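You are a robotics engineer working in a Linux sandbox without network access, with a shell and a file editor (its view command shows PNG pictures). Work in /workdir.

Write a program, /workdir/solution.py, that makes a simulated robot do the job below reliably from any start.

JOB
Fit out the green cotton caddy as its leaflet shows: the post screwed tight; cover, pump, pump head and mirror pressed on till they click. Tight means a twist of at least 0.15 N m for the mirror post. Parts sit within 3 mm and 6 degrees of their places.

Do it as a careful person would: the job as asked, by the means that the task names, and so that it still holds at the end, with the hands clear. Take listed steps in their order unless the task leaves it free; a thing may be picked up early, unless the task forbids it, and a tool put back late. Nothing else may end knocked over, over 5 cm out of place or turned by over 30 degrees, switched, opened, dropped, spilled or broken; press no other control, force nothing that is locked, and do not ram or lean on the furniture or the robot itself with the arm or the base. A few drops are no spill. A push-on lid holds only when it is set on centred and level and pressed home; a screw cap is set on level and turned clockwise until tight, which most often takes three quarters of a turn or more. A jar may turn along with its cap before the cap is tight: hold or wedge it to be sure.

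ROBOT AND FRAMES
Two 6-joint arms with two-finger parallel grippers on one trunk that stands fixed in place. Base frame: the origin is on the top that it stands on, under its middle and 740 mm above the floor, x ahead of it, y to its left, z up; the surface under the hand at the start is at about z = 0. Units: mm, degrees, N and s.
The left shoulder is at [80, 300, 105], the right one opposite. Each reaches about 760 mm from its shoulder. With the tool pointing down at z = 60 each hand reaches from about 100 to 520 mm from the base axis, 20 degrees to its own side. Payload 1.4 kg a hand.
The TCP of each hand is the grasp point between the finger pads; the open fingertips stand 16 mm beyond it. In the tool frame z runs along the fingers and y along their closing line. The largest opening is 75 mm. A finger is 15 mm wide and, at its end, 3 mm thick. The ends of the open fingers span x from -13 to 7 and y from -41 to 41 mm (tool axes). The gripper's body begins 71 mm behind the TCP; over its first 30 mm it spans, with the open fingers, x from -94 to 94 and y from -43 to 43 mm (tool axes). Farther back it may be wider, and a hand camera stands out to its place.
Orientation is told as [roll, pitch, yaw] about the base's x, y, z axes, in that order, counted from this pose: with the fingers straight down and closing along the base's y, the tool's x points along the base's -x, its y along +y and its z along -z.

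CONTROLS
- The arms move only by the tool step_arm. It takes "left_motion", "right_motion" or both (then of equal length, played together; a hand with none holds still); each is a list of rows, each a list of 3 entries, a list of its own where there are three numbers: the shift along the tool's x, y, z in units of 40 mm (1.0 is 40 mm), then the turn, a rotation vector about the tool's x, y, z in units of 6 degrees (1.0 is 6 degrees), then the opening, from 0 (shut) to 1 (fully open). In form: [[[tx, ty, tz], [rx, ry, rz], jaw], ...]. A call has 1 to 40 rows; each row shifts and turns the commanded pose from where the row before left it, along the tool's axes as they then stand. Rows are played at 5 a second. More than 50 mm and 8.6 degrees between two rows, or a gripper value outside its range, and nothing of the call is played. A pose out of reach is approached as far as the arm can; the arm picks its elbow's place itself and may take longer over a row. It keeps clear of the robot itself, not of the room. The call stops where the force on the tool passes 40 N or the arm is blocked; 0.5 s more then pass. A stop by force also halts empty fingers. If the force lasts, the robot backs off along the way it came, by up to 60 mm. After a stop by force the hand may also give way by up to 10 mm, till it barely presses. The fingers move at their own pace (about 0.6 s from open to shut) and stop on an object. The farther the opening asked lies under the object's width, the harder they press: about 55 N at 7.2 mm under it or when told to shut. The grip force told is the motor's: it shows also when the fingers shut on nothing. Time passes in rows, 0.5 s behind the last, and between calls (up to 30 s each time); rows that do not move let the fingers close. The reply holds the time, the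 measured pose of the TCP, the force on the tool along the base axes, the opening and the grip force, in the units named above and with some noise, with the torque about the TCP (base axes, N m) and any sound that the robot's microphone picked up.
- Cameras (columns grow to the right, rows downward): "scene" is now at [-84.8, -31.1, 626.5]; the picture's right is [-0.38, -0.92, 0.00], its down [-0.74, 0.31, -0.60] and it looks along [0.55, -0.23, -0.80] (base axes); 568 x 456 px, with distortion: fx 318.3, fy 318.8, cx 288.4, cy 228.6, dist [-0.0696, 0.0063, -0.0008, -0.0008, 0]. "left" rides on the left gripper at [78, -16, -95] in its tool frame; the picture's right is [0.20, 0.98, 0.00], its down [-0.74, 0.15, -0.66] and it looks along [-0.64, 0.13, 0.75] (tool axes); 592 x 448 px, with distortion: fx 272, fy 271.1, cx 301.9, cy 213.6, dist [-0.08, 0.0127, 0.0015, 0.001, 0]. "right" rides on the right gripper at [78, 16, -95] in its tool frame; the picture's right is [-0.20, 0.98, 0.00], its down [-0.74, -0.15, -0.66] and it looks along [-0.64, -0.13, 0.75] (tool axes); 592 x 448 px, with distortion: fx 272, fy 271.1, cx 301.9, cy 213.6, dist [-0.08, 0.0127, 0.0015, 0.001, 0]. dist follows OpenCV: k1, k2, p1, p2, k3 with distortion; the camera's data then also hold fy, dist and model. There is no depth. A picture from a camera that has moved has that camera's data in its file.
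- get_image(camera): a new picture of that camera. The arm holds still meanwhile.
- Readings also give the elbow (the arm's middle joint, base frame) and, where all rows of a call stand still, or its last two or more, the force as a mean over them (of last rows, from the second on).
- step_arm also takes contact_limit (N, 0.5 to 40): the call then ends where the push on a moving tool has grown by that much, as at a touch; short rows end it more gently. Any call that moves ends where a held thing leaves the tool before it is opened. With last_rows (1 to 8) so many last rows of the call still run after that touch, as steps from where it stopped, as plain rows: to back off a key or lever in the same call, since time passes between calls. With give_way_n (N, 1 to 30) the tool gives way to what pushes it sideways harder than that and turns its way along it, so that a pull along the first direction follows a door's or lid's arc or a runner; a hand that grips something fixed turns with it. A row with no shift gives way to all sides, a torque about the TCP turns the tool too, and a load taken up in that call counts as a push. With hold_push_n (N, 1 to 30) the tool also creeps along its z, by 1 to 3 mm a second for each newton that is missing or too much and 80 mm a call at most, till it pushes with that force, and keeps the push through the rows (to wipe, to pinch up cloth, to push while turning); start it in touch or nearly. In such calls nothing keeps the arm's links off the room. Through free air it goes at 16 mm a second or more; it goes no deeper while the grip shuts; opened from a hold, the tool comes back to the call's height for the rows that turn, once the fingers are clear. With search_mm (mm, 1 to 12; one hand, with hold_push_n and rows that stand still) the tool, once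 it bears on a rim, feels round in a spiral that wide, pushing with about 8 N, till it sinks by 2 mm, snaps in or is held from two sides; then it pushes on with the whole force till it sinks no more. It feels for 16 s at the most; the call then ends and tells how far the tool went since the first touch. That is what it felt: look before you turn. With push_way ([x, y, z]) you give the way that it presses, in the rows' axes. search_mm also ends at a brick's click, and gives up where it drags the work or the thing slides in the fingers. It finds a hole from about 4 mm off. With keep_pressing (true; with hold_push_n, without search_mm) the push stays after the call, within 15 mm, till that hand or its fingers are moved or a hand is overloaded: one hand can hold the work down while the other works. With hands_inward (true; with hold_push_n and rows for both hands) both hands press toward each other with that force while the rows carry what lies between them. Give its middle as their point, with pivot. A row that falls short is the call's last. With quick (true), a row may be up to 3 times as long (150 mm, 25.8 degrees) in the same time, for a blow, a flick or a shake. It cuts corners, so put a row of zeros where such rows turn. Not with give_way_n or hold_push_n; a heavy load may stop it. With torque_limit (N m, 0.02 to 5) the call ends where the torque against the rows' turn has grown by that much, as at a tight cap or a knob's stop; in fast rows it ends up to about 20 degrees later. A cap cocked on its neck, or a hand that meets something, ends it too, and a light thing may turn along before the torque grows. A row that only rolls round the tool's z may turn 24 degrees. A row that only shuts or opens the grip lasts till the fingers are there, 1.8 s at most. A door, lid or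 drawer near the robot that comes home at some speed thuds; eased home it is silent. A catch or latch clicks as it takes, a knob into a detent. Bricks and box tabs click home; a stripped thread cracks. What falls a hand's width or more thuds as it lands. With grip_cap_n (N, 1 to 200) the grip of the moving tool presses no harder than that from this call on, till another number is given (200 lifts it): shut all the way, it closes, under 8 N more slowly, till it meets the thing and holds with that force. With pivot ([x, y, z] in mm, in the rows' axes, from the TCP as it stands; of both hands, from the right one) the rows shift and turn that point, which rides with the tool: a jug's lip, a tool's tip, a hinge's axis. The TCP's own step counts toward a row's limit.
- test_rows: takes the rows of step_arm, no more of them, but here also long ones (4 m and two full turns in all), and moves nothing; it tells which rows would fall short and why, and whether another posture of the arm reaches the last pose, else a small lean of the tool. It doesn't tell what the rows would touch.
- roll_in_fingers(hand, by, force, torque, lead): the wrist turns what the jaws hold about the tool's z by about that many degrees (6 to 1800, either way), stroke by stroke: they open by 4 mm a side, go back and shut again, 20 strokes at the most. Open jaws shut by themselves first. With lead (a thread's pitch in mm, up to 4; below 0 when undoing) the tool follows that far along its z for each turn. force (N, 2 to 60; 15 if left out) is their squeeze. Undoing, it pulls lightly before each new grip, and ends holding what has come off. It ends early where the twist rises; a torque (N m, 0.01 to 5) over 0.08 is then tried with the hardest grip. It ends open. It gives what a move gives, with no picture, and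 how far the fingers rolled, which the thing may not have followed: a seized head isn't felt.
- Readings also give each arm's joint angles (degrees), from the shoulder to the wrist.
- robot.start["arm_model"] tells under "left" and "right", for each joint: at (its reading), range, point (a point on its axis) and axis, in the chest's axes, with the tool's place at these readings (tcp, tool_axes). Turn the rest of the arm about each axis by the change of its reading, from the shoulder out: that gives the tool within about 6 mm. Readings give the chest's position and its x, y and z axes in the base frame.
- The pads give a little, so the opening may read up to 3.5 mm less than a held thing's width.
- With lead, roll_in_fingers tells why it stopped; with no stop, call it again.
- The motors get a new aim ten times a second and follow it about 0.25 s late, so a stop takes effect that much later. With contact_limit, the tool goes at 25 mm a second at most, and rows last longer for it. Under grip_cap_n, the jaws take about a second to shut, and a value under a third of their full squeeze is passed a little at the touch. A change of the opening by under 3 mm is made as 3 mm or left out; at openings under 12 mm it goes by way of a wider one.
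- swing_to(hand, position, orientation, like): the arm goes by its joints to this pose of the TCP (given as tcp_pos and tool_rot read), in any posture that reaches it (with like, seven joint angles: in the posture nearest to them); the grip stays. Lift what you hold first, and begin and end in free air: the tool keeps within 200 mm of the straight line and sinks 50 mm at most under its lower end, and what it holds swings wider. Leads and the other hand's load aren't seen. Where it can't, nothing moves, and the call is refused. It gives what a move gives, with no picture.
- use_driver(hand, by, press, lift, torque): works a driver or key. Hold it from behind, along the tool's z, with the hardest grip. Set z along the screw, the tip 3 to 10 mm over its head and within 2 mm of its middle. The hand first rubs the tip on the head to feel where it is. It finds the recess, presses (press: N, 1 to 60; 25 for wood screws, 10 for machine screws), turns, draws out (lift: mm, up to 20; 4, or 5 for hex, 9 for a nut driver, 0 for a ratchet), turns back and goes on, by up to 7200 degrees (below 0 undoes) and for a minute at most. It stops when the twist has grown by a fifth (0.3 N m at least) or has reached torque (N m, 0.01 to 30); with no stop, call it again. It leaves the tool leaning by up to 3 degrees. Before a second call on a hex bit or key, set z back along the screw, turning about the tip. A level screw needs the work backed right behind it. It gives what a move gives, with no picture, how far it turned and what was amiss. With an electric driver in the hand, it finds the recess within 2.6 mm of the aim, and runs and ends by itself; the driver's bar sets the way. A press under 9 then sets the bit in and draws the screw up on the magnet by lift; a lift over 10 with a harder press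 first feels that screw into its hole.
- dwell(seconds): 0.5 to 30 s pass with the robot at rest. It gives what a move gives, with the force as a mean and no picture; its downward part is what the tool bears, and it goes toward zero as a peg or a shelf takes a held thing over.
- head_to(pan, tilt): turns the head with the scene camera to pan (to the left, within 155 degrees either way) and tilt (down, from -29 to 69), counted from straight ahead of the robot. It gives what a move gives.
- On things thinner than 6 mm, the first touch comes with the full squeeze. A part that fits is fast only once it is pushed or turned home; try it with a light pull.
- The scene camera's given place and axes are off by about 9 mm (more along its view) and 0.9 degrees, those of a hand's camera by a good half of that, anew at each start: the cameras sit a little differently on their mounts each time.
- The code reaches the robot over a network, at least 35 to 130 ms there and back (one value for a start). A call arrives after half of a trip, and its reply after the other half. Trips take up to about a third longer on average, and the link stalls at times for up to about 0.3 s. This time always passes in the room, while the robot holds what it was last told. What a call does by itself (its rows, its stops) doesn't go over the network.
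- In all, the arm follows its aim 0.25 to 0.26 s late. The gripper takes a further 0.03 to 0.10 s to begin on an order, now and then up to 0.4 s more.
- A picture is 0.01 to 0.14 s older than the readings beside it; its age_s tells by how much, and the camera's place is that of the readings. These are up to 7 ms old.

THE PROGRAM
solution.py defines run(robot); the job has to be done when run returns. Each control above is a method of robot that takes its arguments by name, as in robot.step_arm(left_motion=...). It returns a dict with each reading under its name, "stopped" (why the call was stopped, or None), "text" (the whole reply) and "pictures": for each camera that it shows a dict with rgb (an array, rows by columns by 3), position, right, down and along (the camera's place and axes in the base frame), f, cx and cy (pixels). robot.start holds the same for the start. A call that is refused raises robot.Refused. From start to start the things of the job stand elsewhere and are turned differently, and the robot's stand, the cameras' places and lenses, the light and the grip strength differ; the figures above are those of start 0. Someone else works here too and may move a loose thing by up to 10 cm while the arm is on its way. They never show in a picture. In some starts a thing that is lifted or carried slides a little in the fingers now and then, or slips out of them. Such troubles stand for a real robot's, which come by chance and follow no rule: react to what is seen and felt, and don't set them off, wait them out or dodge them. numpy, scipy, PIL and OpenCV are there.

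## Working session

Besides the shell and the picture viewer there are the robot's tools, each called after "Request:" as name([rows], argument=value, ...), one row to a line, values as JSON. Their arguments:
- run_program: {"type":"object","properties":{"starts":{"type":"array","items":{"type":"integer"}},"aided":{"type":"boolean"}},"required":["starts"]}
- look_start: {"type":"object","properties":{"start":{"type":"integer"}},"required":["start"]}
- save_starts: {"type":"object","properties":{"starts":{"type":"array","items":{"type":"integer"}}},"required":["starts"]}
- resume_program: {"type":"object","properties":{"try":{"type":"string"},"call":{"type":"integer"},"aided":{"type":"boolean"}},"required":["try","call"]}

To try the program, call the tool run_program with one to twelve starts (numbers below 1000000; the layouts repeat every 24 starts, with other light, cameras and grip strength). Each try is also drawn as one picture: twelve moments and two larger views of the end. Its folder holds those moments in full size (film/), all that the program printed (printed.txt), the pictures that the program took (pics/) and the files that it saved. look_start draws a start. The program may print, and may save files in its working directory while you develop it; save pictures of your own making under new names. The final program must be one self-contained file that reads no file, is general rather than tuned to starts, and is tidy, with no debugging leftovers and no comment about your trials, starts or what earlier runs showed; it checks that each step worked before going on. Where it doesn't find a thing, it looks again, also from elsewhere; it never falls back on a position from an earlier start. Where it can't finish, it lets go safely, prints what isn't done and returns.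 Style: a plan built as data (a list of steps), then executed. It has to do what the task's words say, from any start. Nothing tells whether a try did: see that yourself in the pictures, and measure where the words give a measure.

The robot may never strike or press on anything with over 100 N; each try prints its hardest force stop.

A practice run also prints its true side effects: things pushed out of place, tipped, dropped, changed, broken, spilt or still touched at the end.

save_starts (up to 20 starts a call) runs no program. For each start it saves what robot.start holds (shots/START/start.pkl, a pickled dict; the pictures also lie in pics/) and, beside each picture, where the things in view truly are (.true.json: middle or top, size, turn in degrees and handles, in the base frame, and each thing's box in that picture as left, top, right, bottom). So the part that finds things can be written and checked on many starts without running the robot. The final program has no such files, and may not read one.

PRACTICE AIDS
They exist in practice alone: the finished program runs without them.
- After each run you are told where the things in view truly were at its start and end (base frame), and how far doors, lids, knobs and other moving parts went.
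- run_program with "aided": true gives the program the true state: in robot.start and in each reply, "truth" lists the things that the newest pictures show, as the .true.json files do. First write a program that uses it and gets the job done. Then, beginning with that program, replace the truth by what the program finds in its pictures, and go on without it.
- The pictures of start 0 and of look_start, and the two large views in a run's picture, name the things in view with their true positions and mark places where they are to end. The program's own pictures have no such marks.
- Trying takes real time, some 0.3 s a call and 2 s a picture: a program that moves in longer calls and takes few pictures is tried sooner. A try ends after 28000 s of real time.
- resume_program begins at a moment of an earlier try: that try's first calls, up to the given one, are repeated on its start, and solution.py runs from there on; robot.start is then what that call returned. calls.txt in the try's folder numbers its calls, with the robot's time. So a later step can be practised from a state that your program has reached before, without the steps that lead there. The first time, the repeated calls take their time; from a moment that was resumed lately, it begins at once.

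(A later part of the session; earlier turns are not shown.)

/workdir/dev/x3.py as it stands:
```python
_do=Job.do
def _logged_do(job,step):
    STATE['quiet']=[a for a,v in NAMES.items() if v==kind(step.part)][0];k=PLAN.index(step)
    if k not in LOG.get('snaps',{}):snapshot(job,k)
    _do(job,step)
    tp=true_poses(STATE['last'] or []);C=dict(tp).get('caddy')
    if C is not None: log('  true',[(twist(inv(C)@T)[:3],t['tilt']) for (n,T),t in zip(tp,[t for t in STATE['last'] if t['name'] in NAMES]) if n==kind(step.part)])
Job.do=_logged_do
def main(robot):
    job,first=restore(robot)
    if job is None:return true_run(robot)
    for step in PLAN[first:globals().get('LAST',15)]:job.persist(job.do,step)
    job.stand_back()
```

```bash
cd /workdir; wc -l src/*.py dev/x3.py dev/hooks.py; cat dev/build.sh; cat src/60_setup.py; cat src/70_job.py
```

```text
   92 src/10_geom.py
  167 src/20_shapes.py
   43 src/25_things.py
   47 src/27_plan.py
  233 src/30_pictures.py
  254 src/40_arms.py
  110 src/50_room.py
   51 src/55_choice.py
   68 src/58_search.py
   34 src/60_setup.py
  450 src/70_job.py
   13 dev/x3.py
   57 dev/hooks.py
 1619 total
#!/bin/bash
# build.sh [extra dev file]: solution.py = sources (+ hooks + the dev file)
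cd /workdir
if [ -z "$1" ]; then cat src/*.py > solution.py; else
 { cat src/*.py; echo; echo 'true_run=globals().get("run")'; sed -n '/^NAMES=/,$p' dev/dims.py; cat dev/hooks.py "$@"; } > solution.py; fi
python -c "import ast;ast.parse(open('solution.py').read())"
# ---------------------------------------------------------------- getting ready

PARKS = {'left': tool_pose((195, 490, 220), 50, 25), 'right': tool_pose((195, -490, 220), -50, 25)}
HEAD_VIEWS = ((-10, 52), (12, 58), (-28, 55))
LOOKOUTS = {side: [tool_pose((220, 190 * sign, 185), -10 * sign, 12), tool_pose((330, 230 * sign, 185), -95 * sign, 8)]
            for side, sign in (('left', 1), ('right', -1))}


def caddy_views(arm, room, count):
    """Varied joint angles at which the hand's camera sees the whole caddy, in an order that is short to go through."""
    caddy, random = room.poses['caddy'], np.random.default_rng(1)
    points = hand_points(arm, 75)[::2]
    places = random.uniform([150, -220, 120], [460, 220, 200], (6000, 3)) + [0, caddy[1, 3], 0]
    offsets = places - arm.foot[:3, 3]
    roll, tilt, yaw = random.uniform([-18, 0, -95], [18, 38, 95], (len(places), 3)).T
    tools = (pose(places) @ spin(2, np.degrees(np.arctan2(offsets[:, 1], offsets[:, 0]))) @ spin(0, roll)
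             @ spin(1, -tilt) @ spin(2, yaw) @ DOWN)
    joints = arm.joints_for(tools)
    ends = inv(tools @ arm.camera_in_hand) @ caddy @ np.array([[-120, 0, 17, 1], [120, 0, 17, 1]]).T
    x, y = ends[:, 0] / ends[:, 2], ends[:, 1] / ends[:, 2]
    good = ((ends[:, 2] > 50) & (norm(ends[:, :3], axis=1) < 400) & (abs(x) < .95) & (y > -.7) & (y < .1)).all(1)
    joints = joints[good & (arm.margin(joints) > 6) & (joints[:, 2] > 45) & (norm(offsets[:, :2], axis=1) > 200)][:150]
    joints = np.array([q for q in joints if room.clearance(arm, q[None], points) > 38])
    if len(joints) < count:
        raise Trouble('the %s hand has no view of the caddy' % arm.side)
    chosen, weights = [joints[np.argmin(norm(joints - np.median(joints, 0), axis=1))]], [1, 1, 1, 1, 1.5, .5]
    while len(chosen) < count:
        chosen.append(joints[np.argmax(norm((joints[:, None] - chosen) * weights, axis=2).min(1))])
    tour = [chosen.pop(0)]
    while chosen:
        tour.append(chosen.pop(int(np.argmin(abs(chosen - tour[-1]).max(1)))))
    return tour


# ---------------------------------------------------------------- the job

ATTEMPTS = 5
PRESSER = Grip(0, 0, 16, 20, None, TILTS)      # the shut fingers, pressing with their tips
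PECKS = (0, 0, 0, .7, -.7, 0, 1.4, -1.4, 0, .7, -.7, 2.1, -2.1, 0, 1.4, -1.4)   # side steps while feeling for a way in


class Hold:
    """A part in a hand. Its pose in the tool's frame is measured anew in each picture, starting from the anchor."""

    def __init__(self, name, choice, anchor, home):
        self.name, self.choice, self.arm, self.home = name, choice, choice.arm, home
        self.grip, self.shape = GRIPS[kind(name)], SHAPES[kind(name)]
        self.anchor = self.pose = anchor
        self.lift = RACK_TOP - home[2, 3] + 12 if home[2, 3] > 2 else 20

    def lost(self):
        return self.arm.reading('width') < self.grip.width * .6

    def foot(self):
        return (self.arm.tool() @ self.pose)[:3, 3]

    def tool_for(self, seat):
        """The tool's pose that has the part upright on this seat."""
        return seat @ self.choice.release @ inv(self.pose @ self.choice.grasp)

    def load(self):
        return moved(self.pose, self.shape.hull)

    def lower_by(self, height):
        """Corrects the part's height, as felt at a touch, without changing where it shows in the picture."""
        sight = (self.pose - self.arm.camera_in_hand)[:3, 3]
        shift = pose(-height * sight / (sight @ self.pose[:3, 2]))
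        self.anchor, self.pose = shift @ self.pose, shift @ self.pose


class Job:
    def __init__(self, robot):
        self.robot, self.room = robot, Room()
        self.arms = {side: Arm(robot, side) for side in ('right', 'left')}
        self.scene_error, self.calibrated = np.eye(4), False
        self.fitted, self.misses, self.hold = [], [], None

    def travel(self, arm, goal, load=None, wanted=16):
        for leg in self.room.route(arm, goal, load, wanted):
            if not arm.play(leg):
                raise Trouble('the %s arm was stopped on its way' % arm.side)

    def park(self, arm):
        if apart(arm.tool(), PARKS[arm.side]) > 50:
            self.travel(arm, PARKS[arm.side], wanted=25)

    # ---- getting ready

    def get_ready(self):
        for arm in self.arms.values():
            start = arm.tool()
            lifted = tool_pose(start[:3, 3] + [20, 0, 85], heading(start @ DOWN), 25)
            arm.play(arm.line(raised(start, 15)))
            arm.play(arm.line(lifted))
            arm.play(Room.sweep(arm, arm.joints_for(lifted), arm.joints_for(PARKS[arm.side]), 0))
        self.survey()
        for arm in self.arms.values():
            self.persist(self.calibrate, arm)
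        self.calibrated = True
        if self.missing():
            self.survey()

    def missing(self):
        return [step.part for step in PLAN if step.part not in self.room.poses]

    def lookouts(self):
        """Pictures of the table, from one place after another."""
        for pan, tilt in HEAD_VIEWS:
            self.robot.head_to(pan=pan, tilt=tilt)
            data = self.robot.get_image(camera='scene')['pictures']['scene']
            picture = Picture(data, camera_pose(data) @ self.scene_error)
            picture.own = np.vstack([arm.planes() for arm in self.arms.values()])
            if self.find_caddy(picture):
                self.scene_error = inv(camera_pose(data)) @ picture.camera
                yield picture
        for arm in self.arms.values() if self.calibrated else ():
            for lookout in LOOKOUTS[arm.side]:
                self.travel(arm, lookout, wanted=40)
                yield arm.look()
            self.park(arm)

    def find_caddy(self, picture):
        """Finds the caddy in a scene picture, and by it corrects the pose of that picture's camera."""
        poses, picture.blockers = self.room.poses, picture.own
        parts = [(SHAPES[kind(name)], inv(poses['caddy']) @ poses[name]) for name in self.fitted]
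        found = sight_caddy(picture, SHAPES['caddy'].loaded(parts))
        if found is not None:
            known = poses.setdefault('caddy', flattened(found))
            if apart(found, known) > 6 or abs(heading(inv(known) @ found)) > 2:
                self.move_caddy(flattened(found))
            picture.camera = poses['caddy'] @ inv(found) @ picture.camera
        return found is not None

    def survey(self):
        """Finds everything that is not yet fitted, looking on from elsewhere while a part is missing."""
        poses = self.room.poses
        loose = [name for name in LOOSE if name not in self.fitted]
        before = {name: poses.pop(name) for name in loose if name in poses}
        mistakes = [(name, frame) for name, frame in self.misses
                    if sum(name == other and apart(frame, again) < 15 for other, again in self.misses) > 1]
        for picture in self.lookouts():
            self.find_stands(picture)
            picture.blockers = np.vstack([picture.own, self.room.blockers()])
            for name, frame in sight_loose(picture, self.room, [n for n in loose if n not in poses], mistakes).items():
                poses[name] = before[name] if name in before and apart(before[name], frame) < 6 else frame
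            log('SURVEY missing', self.missing(), survey_errors(self))
            if not self.missing():
                break
        if 'caddy' not in poses:
            raise Trouble('the caddy is not to be seen')

    def find_stands(self, picture):
        """Finds the leaflet, and the rack with the parts that stand in it."""
        poses, picture.blockers = self.room.poses, picture.own
        rack = SHAPES['rack'].loaded([(SHAPES[name], seat) for name, seat in RACK_SEATS.items()])
        for name, shape, turns, step in (('leaflet', SHAPES['leaflet'], np.arange(-12, 13, 6), 10),
                                         ('rack', rack, np.arange(-36, 37, 8), 6)):
            found = [] if name in poses else sightings(picture, shape, turns, step, 3)
            if found and found[0].merit > 1.1:
                poses[name] = found[0].pose
                if name == 'rack':
                    poses.update({part: poses[name] @ seat for part, seat in RACK_SEATS.items()})

    def calibrate(self, arm):
        """Finds an arm's errors from sights of the caddy, and the place of its fingers in its camera."""
        caddy, pictures, seen = self.room.poses['caddy'], [], []
        arm.grip(75)
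        for joints in caddy_views(arm, self.room, 10):
            self.travel(arm, arm.tool_at(joints), wanted=20 if seen else 35)
            arm.settle(arm.tool_at(joints), within=2)
            picture, guess = arm.look(), caddy
            arm.mounts.append(twist(inv(arm.chain(arm.joints())[-1]) @ camera_pose(picture.data)))
            for spread in [[8, 8, 8, 3, 3, 3]] * (2 if len(seen) < 3 else 0) + [[4, 4, 4, 1.5, 1.5, 1.5]]:
                match = self.measure(picture, 'caddy', spread, guess, picture.camera)
                guess = match.pose
            if match.edges > .6 and match.seen > 150:
                pictures.append(picture.data)
                seen.append(inv(picture.camera) @ match.pose)
                misfits = arm.calibrate(pictures, seen, caddy)
        self.park(arm)
        log(arm.side, 'misfits', misfits)
        if len(seen) < 7 or (misfits < 3).sum() < 7:
            raise Trouble('the %s hand does not see the caddy where it should' % arm.side)
        blend = dict(picture.data, rgb=np.mean([data['rgb'] for data in pictures], 0))
        fingers = Fit([Picture(blend, np.eye(4), picture.gain)], hand_shape(75), inv(arm.camera_in_hand),
                      [1.5, 1.5, 2, .1, .1, .1], floor=-999).search().refine()
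        arm.camera_in_hand = inv(fingers.pose)

    # ---- measuring

    def measure(self, picture, name, spread, guess=None, about=None):
        """Fits a thing to a hand's picture, minding what stands in front of it."""
        guess = self.room.poses[name] if guess is None else guess
        picture.blockers = np.vstack([picture.own, self.room.blockers([name])])
        if self.hold and self.hold.name != name:
            picture.blockers = np.vstack([picture.blockers, self.hold.shape.opaque @ inv(picture.tool @ self.hold.pose)])
        return Fit([picture], SHAPES[kind(name)], guess, spread, about).search().refine()

    def move_caddy(self, frame):
        change = frame @ inv(self.room.poses['caddy'])
        for name in ['caddy'] + self.fitted:
            self.room.poses[name] = change @ self.room.poses[name]

    def seat(self, step):
        return pose(moved(self.room.poses[step.host], step.seat), (0, 0, heading(self.room.poses['caddy'])))

    def see_seat(self, picture, step, first):
        """The step's seat as this picture shows it. The first look also follows the caddy where it has shifted."""
        seat, width = self.seat(step), 3 if first else 1.5
        caddy = self.measure(picture, 'caddy', [width, width, .7, .2, .2, width / 3], about=flattened(seat))
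        log('  caddy', twist(inv(seat) @ caddy.pose @ inv(self.room.poses['caddy']) @ seat), np.round(caddy[1:], 2).tolist())
        seen = caddy.edges > .45 and caddy.seen > 60
        shift = caddy.pose @ inv(self.room.poses['caddy']) if seen else np.eye(4)
        if step.host != 'caddy':
            play, guess = PLAY[step.host] + (not seen), shift @ self.room.poses[step.host]
            host = self.measure(picture, step.host, [play, play, .5, .5, .5, .5], guess, shift @ seat)
            log('  host', twist(inv(shift @ seat) @ host.pose @ inv(guess) @ shift @ seat), np.round(host[1:], 2).tolist())
            if host.edges > .4 and host.seen > 20:
                shift = host.pose @ inv(guess) @ shift
            elif not seen:
                raise Trouble('the %s is not where it was' % step.host)
        elif not seen:
            raise Trouble('the caddy is not where it was')
        if first and seen and caddy.seen > 150:
            self.move_caddy(flattened(caddy.pose))
        return flattened(shift @ seat, (shift @ seat)[2, 3])

    def see_part(self, picture, name, width, least):
        """Measures a part where it stands; gives its pose, or None if less than this share of its edges shows."""
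        frame, leaning = self.room.poses[name], 4 * (name in ('brush', 'spatula'))
        flat = name != 'cup' and GRIPS[kind(name)].turns is not None
        turns = (0, -30, 30) if name == 'bottle' and width > 3 else (0,)
        match = max((self.measure(picture, name, [width, width, .6, leaning, leaning, 1.5 * width * flat],
                                  frame @ spin(2, turn)) for turn in turns), key=lambda match: match.edges)
        log('  part', name, twist(inv(frame) @ match.pose), np.round(match[1:], 2).tolist())
        if match.edges > least and match.seen > 30:
            self.room.poses[name] = raised(match.pose, frame[2, 3] - match.pose[2, 3])
            return match.pose

    def see_held(self, picture):
        """Measures the held part in the fingers, and notices when it has slid there."""
        hold = self.hold
        guess = picture.tool @ hold.anchor
        about = guess @ pose((0, 0, hold.grip.height), (0, 0, heading(hold.choice.grasp @ DOWN)))
        edge_on = hold.grip.width < 6
        match, slid = (self.measure(picture, hold.name, spread, guess, about)
                       for spread in ([1, .5, .6, 1.2, 2.5, 1], [3, .7, .6 if edge_on else 6, 2, 8, 1]))
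        log('  held', twist(inv(about) @ match.pose @ inv(guess) @ about), np.round(match[1:], 2).tolist(), 'wide', twist(inv(about) @ slid.pose @ inv(guess) @ about), round(slid.edges, 2), hold.arm.reading('width'))
        if slid.edges > match.edges + .1:
            log('  SLID')
            match, hold.anchor = slid, inv(picture.tool) @ slid.pose
        if match.edges < .3 or hold.lost():
            raise Trouble('the %s is not in the hand as it should be' % hold.name)
        hold.pose = inv(picture.tool) @ match.pose

    def line_up(self, step, first=False):
        """Looks at the held part and at its seat; gives the seat."""
        picture = self.hold.arm.look()
        self.see_held(picture)
        return self.see_seat(picture, step, first)

    # ---- handling

    @staticmethod
    def headroom(arm, tool, name):
        """How far to raise the tool from a grip on this part for the fingers to be over it, as far as the arm can."""
        heights = np.arange(SHAPES[kind(name)].height - GRIPS[kind(name)].height + 25, 0, -3)
        return next((h for h in heights if arm.margin(arm.joints_for(raised(tool, h))) > 2.5), 0)

    def approach(self, step):
        """Brings a hand over the step's part and measures it and its neighbours there; gives the grasp to use."""
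        name, poses = step.part, self.room.poses
        if name not in poses:
            raise Trouble('the %s is not to be seen' % name)
        hover = None
        for _ in range(3):
            choice = choose(self.room, self.arms.values(), step, self.seat(step))
            log('STEP' if hover is None else ' replan', step.part, choice.arm.side, 'tilt', round(lean(choice.grasp @ DOWN)), 'cost', round(choice.cost, 1))
            arm, grasp = choice.arm, poses[name] @ choice.grasp
            if hover is not None and apart(hover, grasp) < 8 and norm(twist(inv(hover) @ grasp)[3:]) < 8:
                break
            for other in self.arms.values():
                if other is not arm:
                    self.park(other)
            arm.grip(GRIPS[kind(name)].width + SPARE)
            hover = raised(grasp, self.headroom(arm, grasp, name))
            self.travel(arm, hover)
            picture = arm.look()
            for other in poses:
                if other in LOOSE + list(RACK_SEATS) and other not in self.fitted + [name] and apart(poses[other], grasp) < 120:
                    self.see_part(picture, other, 3, .5)
            if all(self.see_part(picture, name, width, least) is None for width, least in ((5, .33), (12, .45))):
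                self.misses.append((kind(name), poses[name]))
                raise Trouble('the %s is not where it was' % name)
        return choice

    def fetch(self, name, choice):
        """Takes a part from under the hand and lifts it."""
        arm, grip, poses = choice.arm, GRIPS[kind(name)], self.room.poses
        for height in (self.headroom(arm, poses[name] @ choice.grasp, name) - 8, 0):
            arm.slide(raised(poses[name] @ choice.grasp, height))
            picture = arm.look()
            seen = self.see_part(picture, name, 1.5, .4)
        held = inv(picture.tool) @ (poses[name] if seen is None else seen)
        log('  grasp off', twist(inv(choice.grasp) @ inv(held)))
        if norm((held @ choice.grasp)[:3, 3]) > 6:
            raise Trouble('the hand does not get down to the %s' % name)
        width = arm.shut(grip.force)
        log('  width', width, arm.reading('grip_force'))
        if not grip.width * .6 < width < grip.width + 3:
            raise Trouble('the fingers did not close on the %s' % name)
        home = poses.pop(name)
        self.hold = Hold(name, choice, pose((0, -(held @ [0, 0, grip.height, 1])[1], 0)) @ held, home)
        arm.slide(raised(arm.tool_at(arm.target), self.hold.lift), 10)
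        self.see_held(arm.look())

    def pass_rim(self, step, seat, rim):
        """Pecks with the held part till it sinks past a rim at this height over the seat; gives the seat."""
        hold, arm, bias = self.hold, self.hold.arm, np.zeros(3)
        aim = hold.tool_for(seat)
        arm.slide(raised(aim, rim + 4), 4)
        seat = self.line_up(step)
        log('  at', rim, 0, hold.foot() - seat[:3, 3])
        for number, aside in enumerate(PECKS):
            bias[:2] = np.clip(bias[:2] - .6 * (arm.tool() @ hold.pose - aim @ hold.pose)[:2, 3], -2, 2)
            aim = pose(aside * unit(aim[:3, 0] * [1, 1, 0])) @ hold.tool_for(seat)
            clear = raised(arm.tool(), max(0, rim + 2 - (hold.foot() - seat[:3, 3])[2]))
            tools = [clear] + [pose(bias + [0, 0, rim + z]) @ aim for z in (3, 3, 1, -1, -3, -5, -7)]
            arm.follow(arm.joints_for(np.array(tools)))
            seat = self.line_up(step)
            over = (hold.foot() - seat[:3, 3])[2] - rim
            log('  at', rim, number + 1, hold.foot() - seat[:3, 3], 'bias', bias, 'lag', round(arm.tool()[2, 3] - tools[-1][2, 3], 1), arm.reading('ft_force'))
            if over < -2.5:
                return seat
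            hold.lower_by(np.clip(.7 * over, -1.5, 3))
        raise Trouble('the %s does not go in' % step.part)

    def press_home(self, step, seat):
        """Lowers the held part on to its seat and presses as its step needs; tells whether it is home."""
        hold, arm, point = self.hold, self.hold.arm, seat[:3, 3]
        if step.finish == 'slide':
            return arm.slide(raised(hold.tool_for(seat), step.rims[0] - 14), 4)
        arm.slide(hold.tool_for(seat), 4)
        for force in {'press': (8, 12, 16, 20, 25, 30, 35), 'set': (3, 6, 9), 'screw': (0, 3)}[step.finish]:
            arm.push(point, [force] * 3)
            short = (hold.foot() - point)[2]
            log('  push', force, hold.foot() - point, arm.reading('ft_force'))
            home = {'press': arm.clicked, 'set': short < 2.5 or force == 9 and short < step.rims[-1] - 6, 'screw': short < 5.5}[step.finish]
            if home:
                break
        arm.push(point, [0] * 2)
        log('  low', hold.foot() - point)
        return home

    def place(self, step):
        """Takes the held part to its seat and fits it there."""
        hold, arm = self.hold, self.hold.arm
        self.travel(arm, raised(hold.tool_for(self.seat(step)), step.rims[0] + 16), hold.load(), wanted=12)
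        seat, arm.clicked = self.line_up(step, True), False
        for rim in step.rims:
            seat = self.pass_rim(step, seat, rim)
        for _ in range(3):
            if self.press_home(step, seat):
                break
            seat = self.pass_rim(step, seat, step.rims[-1])
        else:
            raise Trouble('the %s does not go home' % step.part)
        if step.finish == 'screw':
            self.screw(arm, seat[:3, 3])
        self.fitted.append(step.part)
        self.let_go(self.seat(step) @ hold.choice.release @ inv(hold.choice.grasp), 7)
        picture = arm.look()
        seat = self.see_seat(picture, step, True)
        guess = pose((seat - self.seat(step))[:3, 3]) @ self.room.poses[step.part]
        match = self.measure(picture, step.part, [1, 1, 3, 1.5, 1.5, 1], guess)
        log('  seated', twist(inv(guess) @ match.pose), np.round(match[1:], 2).tolist())

    def let_go(self, frame, spare):
        """Opens the fingers round the held part, which stands at this pose, and lifts the hand off it."""
        hold, arm = self.hold, self.hold.arm
        arm.play(arm.joints()[None])
        arm.grip(hold.grip.width + spare)
        self.room.poses[hold.name], self.hold = frame, None
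        arm.slide(raised(arm.tool(), self.headroom(arm, arm.tool(), hold.name)), 8)

    def hold_caddy(self, arm, post):
        """Sets the shut fingers into the caddy's far well and presses on its floor, clear of the hand on the post."""
        spot = self.room.poses['caddy'] @ pose((-100, 0, 4))
        self.room.poses['swing'] = post
        try:
            options = [(cost + (30 - tilt) / 10, tool) for tilt in range(30, 0, -5)
                       for cost, tool in [best_turn(self.room, arm, PRESSER, tilt, spot, 30, 0, ['caddy'])]]
            tool = min(options, key=lambda option: option[0])[1]
            if tool is None:
                raise Trouble('the %s hand cannot hold the caddy' % arm.side)
            arm.grip(0, 20)
            self.travel(arm, raised(tool, 30))
        finally:
            del self.room.poses['swing']
        arm.slide(tool)
        arm.push(spot[:3, 3], [4, 8, 10, 10])
        log('  holding', lean(tool @ DOWN), heading(tool @ DOWN), arm.reading('ft_force'))
        return tool

    @staticmethod
    def stroke(arm, foot, way):
        """The joint angles that turn the tool round the upright through this point, as far as the arm can."""
        level = tool_pose((*foot[:2], arm.tool()[2, 3]), heading(arm.tool() @ DOWN))
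        path = arm.joints_for(level @ spin(2, way * np.arange(0, 250, 6)))
        return path[:np.argmax(np.r_[arm.margin(path), 0][1:] < 4) + 1]

    def screw(self, arm, foot):
        """Turns the post clockwise, stroke by stroke, until the wrist bends under the twist."""
        other = self.arms['left']
        holding = self.hold_caddy(other, pose(foot))
        for number in range(14):
            path = self.stroke(arm, foot, 1)
            for part in np.array_split(path, 1 + len(path) // 11):
                part = np.vstack([part, part[-1:]])
                arm.follow(part, 3 * arm.bends(part, foot))
                bend = (arm.target - arm.joints())[5] * STIFFNESS[5]
                log('  turn', number, 'z', round(arm.tool()[2, 3], 1), 'twist', round(bend, 2), arm.reading('ft_torque') * 100)
                if bend > .24:
                    other.slide(raised(holding, 40))
                    return
            arm.play(arm.joints()[None])
            arm.grip(40)
            arm.follow(self.stroke(arm, foot, -1))
            arm.settle(arm.tool_at(arm.target), GENTLE, 2)
            arm.shut(45)
        raise Trouble('the post does not get tight')

    def do(self, step):
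        self.fetch(step.part, self.approach(step))
        self.place(step)

    # ---- when something goes wrong

    def put_back(self):
        """Returns the held part to where it came from."""
        hold, arm = self.hold, self.hold.arm
        tool = hold.home @ inv(hold.pose)
        self.travel(arm, raised(tool, hold.lift), hold.load(), wanted=12)
        arm.settle(raised(tool, hold.lift - 8), GENTLE)
        arm.slide(tool, 4)
        self.let_go(hold.home, SPARE)

    def stand_back(self):
        """Empties the hands and takes them out of the way."""
        if self.hold and self.hold.lost():
            self.hold = None
        if self.hold:
            self.put_back()
        for arm in self.arms.values():
            if arm.reading('grip_force') > 2:
                arm.grip(arm.reading('width') + SPARE)
            self.park(arm)

    def persist(self, action, subject):
        """Does something; after a trouble it stands back, looks at everything anew and tries again."""
        for _ in range(ATTEMPTS - 1):
            try:
                return action(subject)
            except Trouble as trouble:
                log('TROUBLE', trouble)
                print('Trying again: %s.' % trouble)
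                self.stand_back()
                self.survey()
        action(subject)


def run(robot):
    job = Job(robot)
    try:
        job.get_ready()
        for step in PLAN:
            job.persist(job.do, step)
    except (Trouble, robot.Refused) as trouble:
        undone = [step.part for step in PLAN if step.part not in job.fitted]
        print('Not fitted: %s (%s).' % (', '.join(undone), trouble))
    try:
        job.stand_back()
    except (Trouble, robot.Refused) as trouble:
        print('The hands are not clear: %s.' % trouble)
```

```bash
cd /workdir; cat src/10_geom.py src/20_shapes.py src/25_things.py src/27_plan.py
```

```text
"""Fit out the cotton caddy as its leaflet shows.

The things are found by matching shape models to the pictures. Each arm is first calibrated against the caddy.
Then PLAN is worked off: a part is fetched, measured in the fingers, set in its place and checked there.
Lengths are in mm and angles in degrees; a pose is a 4 x 4 matrix.
"""
from collections import namedtuple
from itertools import product

import cv2
import numpy as np
from numpy.linalg import inv, norm
from scipy.optimize import least_squares, linear_sum_assignment
from scipy.spatial.transform import Rotation


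class Trouble(Exception):
    """Something did not go as it should."""


# ---------------------------------------------------------------- poses

def pose(place=(0, 0, 0), turn=(0, 0, 0)):
    """The pose with this place and this rotation vector (or matrix); both may be stacks."""
    place, turn = np.asarray(place, float), np.asarray(turn, float)
    if turn.shape != (3, 3):
        turn = Rotation.from_rotvec(turn, degrees=True).as_matrix()
    result = np.zeros(np.broadcast_shapes(place.shape[:-1], turn.shape[:-2]) + (4, 4))
    result[..., :3, :3], result[..., :3, 3], result[..., 3, 3] = turn, place, 1
    return result


def spin(axis, angle):
    """A turn about the x, y or z axis (0, 1, 2); the angle may be an array."""
    angle = np.radians(angle)
    result = np.tile(np.eye(4), np.shape(angle) + (1, 1))
    a, b = (axis + 1) % 3, (axis + 2) % 3
    result[..., a, a] = result[..., b, b] = np.cos(angle)
    result[..., b, a], result[..., a, b] = np.sin(angle), -np.sin(angle)
    return result


def twist(frame):
    """The place and the rotation vector of a pose, as six numbers."""
    return np.concatenate([frame[..., :3, 3], Rotation.from_matrix(frame[..., :3, :3]).as_rotvec(degrees=True)], -1)


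def untwist(six):
    return pose(six[:3], six[3:])


def moved(frame, points):
    return points @ frame[:3, :3].T + frame[:3, 3]


def raised(frame, height):
    return pose((0, 0, height)) @ frame


def flattened(frame, level=0):
    return pose((*frame[:2, 3], level), (0, 0, heading(frame)))


def apart(a, b):
    """The level distance between two poses."""
    return norm((a - b)[:2, 3])


def heading(frame):
    return np.degrees(np.arctan2(frame[1, 0], frame[0, 0]))


def lean(frame):
    """How far the z axis of a pose is from upright."""
    return np.degrees(np.arccos(np.clip(frame[2, 2], -1, 1)))


def wrap(angle, period=360):
    return (angle + period / 2) % period - period / 2


def unit(vectors):
    return vectors / (norm(vectors, axis=-1, keepdims=True) + 1e-9)


def between(start, end, step=25, turn=6):
    """Poses on the straight way from start (left out) to end."""
    shift, angle = end[:3, 3] - start[:3, 3], twist(inv(start) @ end)[3:]
    count = int(max(1, np.ceil(norm(shift) / step), np.ceil(norm(angle) / turn)))
    return [pose(shift * k) @ start @ pose(turn=angle * k) for k in np.arange(1, count + 1) / count]


# ---------------------------------------------------------------- shapes

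def compass(angles):
    return np.stack([np.cos(angles), np.sin(angles)], -1)


class Solid:
    """A convex piece between two level sections, each (z, half x, half y, corner radius, middle x, middle y).

    A bore is a hole, open at its top. rims tells whether the lower and the upper section show as edges.
    """
    AROUND = np.linspace(0, 2 * np.pi, 145) + 1e-4

    def __init__(self, low, high, paint, bore=False, rims=(True, True), frame=np.eye(4)):
        self.low, self.high = np.array(low, float), np.array(high, float)
        self.paint, self.bore, self.rims, self.frame = paint, bore, rims, frame
        caps = [[0, 0, -1, low[0]], [0, 0, 1, -high[0]]]
        self.planes = np.vstack([self.walls(self.AROUND[:-1:6]), caps]) @ inv(frame)
        self.fine_walls = self.walls(self.AROUND)

    def placed(self, frame):
        return Solid(self.low, self.high, self.paint, self.bore, self.rims, frame @ self.frame)

    def points(self, angles, share):
        """The wall's points that face these ways, this share of the way up."""
        z, hx, hy, corner, x, y = self.low + share * (self.high - self.low)
        ways = compass(angles)
        flat = np.sign(ways) * [hx - corner, hy - corner] + corner * ways + [x, y]
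        return np.c_[flat, np.full(len(flat), z)]

    def walls(self, angles):
        """The wall's tangent planes: a point lies outside where plane . (x, y, z, 1) > 0."""
        ways, low, high = compass(angles), self.points(angles, 0), self.points(angles, 1)
        normals = unit(np.c_[ways, -((high - low)[:, :2] * ways).sum(1) / (self.high[0] - self.low[0])])
        return np.c_[normals, -(normals * low).sum(1)]

    def ring(self, share, spacing):
        """Points evenly spread round a section, and the ways that they face."""
        line = self.points(self.AROUND, share)
        length = np.r_[0, np.cumsum(norm(np.diff(line, axis=0), axis=1))]
        count = max(12, int(length[-1] / spacing))
        at = (np.arange(count) + .5) / count * length[-1]
        return np.stack([np.interp(at, length, c) for c in line.T], 1), np.interp(at, length, self.AROUND)

    def levels(self, spacing):
        count = max(1, round((self.high[0] - self.low[0]) / spacing))
        return (np.arange(count) + .5) / count

    def edges(self, eye, spacing):
        """The edges turned to the eye, as rows: point, way along, way out of the material, 1 on the outline."""
        eye = np.r_[moved(inv(self.frame), eye), 1]
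        rows = [np.zeros((0, 10))]
        for share, cap_seen in ((0, eye[2] < self.low[0]), (1, eye[2] > self.high[0])):
            if not self.rims[share]:
                continue
            points, angles = self.ring(share, spacing)
            walls = self.walls(angles)
            facing = walls @ eye / norm(eye[:3] - points, axis=1)
            outline = ((facing > 0) != cap_seen) & (not self.bore)
            shown = (facing < -.25) | bool(share) if self.bore else (facing > 0) | cap_seen
            shown = shown & (outline | (abs(facing) > .12) | (facing > 0) & self.bore)
            outward = walls[:, :3] * (-1 if self.bore else 1) + [0, 0, 2 * share - 1]
            along = np.c_[compass(angles + np.pi / 2), 0 * angles]
            rows.append(np.c_[points, along, outward, outline][shown])
        facing = self.fine_walls @ eye
        for k in np.flatnonzero(facing[1:] * facing[:-1] < 0) if not self.bore else ():
            angle = self.AROUND[k:k + 1] + np.diff(self.AROUND[:2]) * facing[k] / (facing[k] - facing[k + 1])
            low, high = self.points(angle, 0)[0], self.points(angle, 1)[0]
            for share in self.levels(spacing):
                rows.append([np.r_[low + share * (high - low), unit(high - low), self.fine_walls[k, :3], 1]])
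        rows = np.vstack(rows)
        turn = self.frame[:3, :3].T
        return np.c_[moved(self.frame, rows[:, :3]), rows[:, 3:6] @ turn, rows[:, 6:9] @ turn, rows[:, 9]]

    def skin(self, spacing):
        """Points spread over the surface, as rows: point, normal."""
        rows = []
        for share in self.levels(spacing):
            points, angles = self.ring(share, spacing)
            rows.append(np.c_[points, self.walls(angles)[:, :3]])
        for share, section in enumerate((self.low, self.high)):
            middle, count = section[[4, 5, 0]], max(1, round(min(section[1:3]) / spacing))
            for scale in (np.arange(count) + .5) / count:
                points = middle + scale * (self.ring(share, spacing / scale)[0] - middle)
                rows.append(np.c_[points, np.tile([0, 0, 2 * share - 1], (len(points), 1))])
        rows = np.vstack(rows)
        return np.c_[moved(self.frame, rows[:, :3]), rows[:, 3:] @ self.frame[:3, :3].T]


def drum(z0, z1, r0, paint, r1=None, at=(0, 0), **more):
    r1 = r1 or r0
    return Solid((z0, r0, r0, r0, *at), (z1, r1, r1, r1, *at), paint, **more)


def block(z0, z1, hx, hy, paint, corner=.5, at=(0, 0), **more):
    return Solid((z0, hx, hy, corner, *at), (z1, hx, hy, corner, *at), paint, **more)


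def hidden(points, eye, planes):
    """Which points the solids with these planes (solids x planes x 4) hide from the eye."""
    if not len(planes):
        return np.zeros(len(points), bool)
    here = np.einsum('spk,nk->nsp', planes[..., :3], points, optimize=True) + planes[..., 3] + .35
    there = planes[..., :3] @ eye + planes[..., 3] + .35
    crossing = here / np.where(here == there, 1e-9, here - there)
    enter = np.where(here > 0, np.where(there > 0, 2, crossing), 0).max(2)
    leave = np.where((here <= 0) & (there > 0), crossing, 1).min(2)
    return (enter < leave).any(1)


class Shape:
    """A thing's solids, in its own frame: the origin is the middle of its foot, z is its axis."""

    def __init__(self, *solids):
        self.solids, self.paints = solids, np.array([s.paint for s in solids])
        self.planes = np.array([s.planes for s in solids if not s.bore])
        self.opaque = self.planes[[s.paint != 'clear' for s in solids if not s.bore]]
        self.hull = np.vstack([moved(s.frame, s.ring(share, 6)[0]) for s in solids if not s.bore
                               for share in np.r_[0, s.levels(8), 1]])
        self.height, self.radius = self.hull[:, 2].max(), norm(self.hull[:, :2], axis=1).max()
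        self.skins = [s.skin(max(4, self.radius / 7)) for s in solids]

    def loaded(self, parts):
        """This shape with other shapes on it, given as pairs of shape and pose."""
        return Shape(*self.solids, *[s.placed(frame) for shape, frame in parts for s in shape.solids if not s.bore])

    def in_sight(self, points, eye):
        """Which of its points the thing itself leaves in sight; those in a bore are seen through its mouth."""
        points = points.copy()
        for solid in self.solids:
            if solid.bore and eye[2] > solid.high[0]:
                rise = (solid.high[0] + .4 - points[:, 2:]) / (eye[2] - points[:, 2:] + 1e-9)
                mouth = points + (eye - points) * rise
                inside = (np.c_[points, np.ones(len(points))] @ solid.planes.T).max(1) < .1
                inside &= (np.c_[mouth, np.ones(len(points))] @ solid.planes[:-2].T).max(1) < .1
                points[inside] = mouth[inside]
        return ~hidden(points, eye, self.opaque)

    def edges(self, eye, spacing):
        """The edges in sight (rows as Solid.edges gives them) and the number of each one's solid."""
        rows = [s.edges(eye, spacing) for s in self.solids]
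        owners, rows = np.repeat(np.arange(len(rows)), [len(r) for r in rows]), np.vstack(rows)
        shown = self.in_sight(rows[:, :3], eye)
        beyond = rows[:, :3] + 1.5 * unit(rows[:, 6:9])
        rows[:, 9] *= ~hidden(beyond + unit(beyond - eye) * 300, eye, self.planes)
        return rows[shown], owners[shown]

    def faces(self, eye):
        """Points of the surface in sight, and the number of each one's solid."""
        rows = [skin[(unit(eye - skin[:, :3]) * skin[:, 3:]).sum(1) > (2 if s.bore else .3), :3]
                for s, skin in zip(self.solids, self.skins)]
        owners, points = np.repeat(np.arange(len(rows)), [len(r) for r in rows]), np.vstack(rows)
        shown = self.in_sight(points, eye)
        return points[shown], owners[shown]


def hand_shape(opening):
    """Both fingers as the hand's camera sees them, in the tool's frame."""
    levels = [(-61, -92, 31), (-43, -60, 19.3), (-23, -35, 10.9), (-3, -20.7, 5), (9, -11, 2.9), (13, -4, 2.6)]
    solids = []
    for side in (1, -1):
        cuts = [(z, (6.6 - back) / 2, thick / 2, .3, (6.6 + back) / 2, side * (opening + thick) / 2)
                for z, back, thick in levels]
        solids += [Solid(a, b, 'black', rims=(False, b is cuts[-1])) for a, b in zip(cuts, cuts[1:])]
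    return Shape(*solids)


def spatula_shape():
    cuts = [(z, half, 2, .5, 0, 0) for z, half in ((0, 6.2), (60, 6.2), (68.3, 8.9), (81.4, 8.9), (87.7, 4.9))]
    return Shape(*[Solid(a, b, 'orange', rims=(a is cuts[0], b is cuts[-1])) for a, b in zip(cuts, cuts[1:])])


SMOOTH = (False, False)
DISC = pose((0, 0, 48)) @ spin(0, 90)
SHAPES = {
    'caddy': Shape(block(0, 17.1, 135, 42.9, 'green', 13),
                   drum(4.2, 17.1, 29.8, 'green', at=(-97, 0), bore=True),
                   drum(4.2, 17.1, 27.8, 'green', at=(-28, 0), bore=True),
                   block(4.2, 17.1, 20.9, 20.9, 'green', at=(34, 0), bore=True),
                   drum(4.2, 17.1, 6.2, 'green', at=(79, -28.2), bore=True, rims=(False, True)),
                   block(4.2, 17.1, 7, 2.4, 'green', at=(114, -28.2), bore=True, rims=(False, True)),
                   drum(17.1, 31, 2.5, 'brass', at=(99, 13))),
    'rack': Shape(block(0, 43.5, 104, 23, 'wood', 1)),
    'dish': Shape(drum(0, 12.3, 25.7, 'pink'), drum(2.5, 12.3, 23, 'pink', bore=True)),
    'post': Shape(drum(0, 12.2, 11.9, 'brass'), drum(12.2, 69.3, 4.8, 'brass'), drum(69.3, 87, 10.7, 'brass'),
                  drum(87, 96, 2.8, 'brass')),
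    'bottle': Shape(block(0, 57, 19.6, 19.6, 'amber', 1.5), drum(57, 68.3, 10.4, 'amber'),
                    drum(57, 68.3, 5.6, 'amber', bore=True, rims=(False, True))),
    'pot': Shape(drum(0, 29.5, 26.8, 'wood'), drum(29.5, 39, 24.3, 'wood'), drum(3, 39, 21.4, 'wood', bore=True)),
    'tube': Shape(drum(0, 77.5, 28.8, 'clear')),
    'pads': Shape(drum(0, 29, 25, 'cotton')),
    'bundle': Shape(drum(0, 19, 18.5, 'cotton', rims=(True, False)), drum(19, 52.5, 20.2, 'blue'),
                    drum(52.5, 71.5, 18.5, 'cotton', rims=(False, True))),
    'pump': Shape(drum(0, 40, 2, 'white'), drum(40, 54.2, 14.5, 'white'), drum(54.2, 60.2, 6.2, 'white'),
                  drum(60.2, 68.5, 3.8, 'white')),
    'cover': Shape(drum(0, 53.3, 26.8, 'clear')),
    'head': Shape(drum(0, 12.4, 9, 'black'), drum(12.4, 20.6, 16.8, 'black')),
    'lid': Shape(drum(0, 7, 25, 'wood'), drum(7, 12.5, 28.8, 'wood'), drum(12.5, 27.2, 8.7, 'wood')),
    'spatula': spatula_shape(),
    'brush': Shape(drum(0, 62, 5.6, 'purple'), drum(62, 77, 6.5, 'brass'),
                   drum(77, 95.7, 6.8, 'tan', 11.6, rims=SMOOTH), drum(95.7, 101.4, 11.6, 'tan', 10.7, rims=SMOOTH),
                   drum(101.4, 107, 10.7, 'tan', 3.9, rims=SMOOTH)),
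    'mirror': Shape(drum(0, 17, 6.8, 'black', rims=(True, False)), drum(-4.7, 4.7, 31.6, 'black', frame=DISC),
                    drum(-5.2, 5.2, 28.7, 'glass', frame=DISC)),
    'leaflet': Shape(block(0, 303, 1.5, 211, 'white', frame=spin(1, 33))),
    'swing': Shape(drum(125, 300, 105, 'black')),       # the room that a hand needs to turn the post
    'cup': Shape(drum(0, 50, 22, 'teal')),
}


# ---------------------------------------------------------------- the plan

# A grip: the width between the fingers, the height on the part's axis at which they meet it, how far beyond the TCP
# that is, the squeeze (N), the turns about the axis that leave it the same grip (None: any) and the tilts to try.
Grip = namedtuple('Grip', 'width height depth force turns tilts')
TILTS = (10, 5, 15, 0, 20, 25, 30, 35)
GRIPS = {
    'dish': Grip(52, 11, 10, 20, None, TILTS),
    'post': Grip(22, 78, 3, 30, None, (0,)),
    'pot': Grip(54, 27, 7, 25, None, TILTS),
    'bottle': Grip(40, 47, 3, 30, (0, 90, 180, 270), TILTS),
    'tube': Grip(58, 66, 2, 15, None, TILTS),
    'pads': Grip(50, 25, 8, 6, None, TILTS),
    'bundle': Grip(41, 57, 3, 12, None, TILTS),
    'pump': Grip(29, 50.5, 9, 50, None, TILTS),
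    'cover': Grip(54, 42, 3, 30, None, TILTS),
    'head': Grip(34, 16.5, 6, 50, None, TILTS),
    'lid': Grip(18, 22.5, 8, 20, None, TILTS),
    'spatula': Grip(4, 72, 2, 25, (0, 180), TILTS),
    'brush': Grip(23, 95, 2, 20, None, TILTS),
    'mirror': Grip(64, 48, 0, 50, (90, 270), TILTS),
}

# A step: the part, the thing that takes it, its seat in that thing's frame, the heights over the seat at which it has
# to pass a rim, and how it is finished: set down, let slide down a tube, pressed till it clicks or screwed tight.
Step = namedtuple('Step', 'part host seat rims finish')
PLAN = [
    Step('dish', 'caddy', (99, 13, 19), (13,), 'set'),
    Step('post', 'caddy', (99, 13, 22.4), (10,), 'screw'),
    Step('pot', 'caddy', (-28, 0, 5), (13,), 'set'),
    Step('bottle', 'caddy', (34, 0, 5), (13,), 'set'),
    Step('tube', 'caddy', (-97, 0, 5), (13,), 'set'),
    Step('pads 1', 'tube', (0, 0, 4), (74,), 'slide'),
    Step('pads 2', 'tube', (0, 0, 34), (44,), 'slide'),
    Step('bundle', 'pot', (0, 0, 4), (36,), 'set'),
    Step('pump', 'bottle', (0, 0, 18), (51, 11), 'press'),
    Step('cover', 'pot', (0, 0, 30), (46, 10), 'press'),
    Step('head', 'pump', (0, 0, 61), (9,), 'press'),
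    Step('lid', 'tube', (0, 0, 71), (7,), 'set'),
    Step('spatula', 'caddy', (114, -28.2, 3), (15,), 'set'),
    Step('brush', 'caddy', (79, -28.2, 3), (15,), 'set'),
    Step('mirror', 'post', (0, 0, 87), (10,), 'press'),
]
PLAY = {'tube': .6, 'pot': .8, 'bottle': 1.2, 'pump': 1.3, 'post': .8}   # how far a host may stand off its seat
RACK_TOP = 44
RACK_SEATS = {'pump': pose((-78, 0, 4)), 'brush': pose((-28, 0, 24)), 'spatula': pose((22, 0, 24)),
              'mirror': pose((79, 0, 44), (0, 0, 90))}
```

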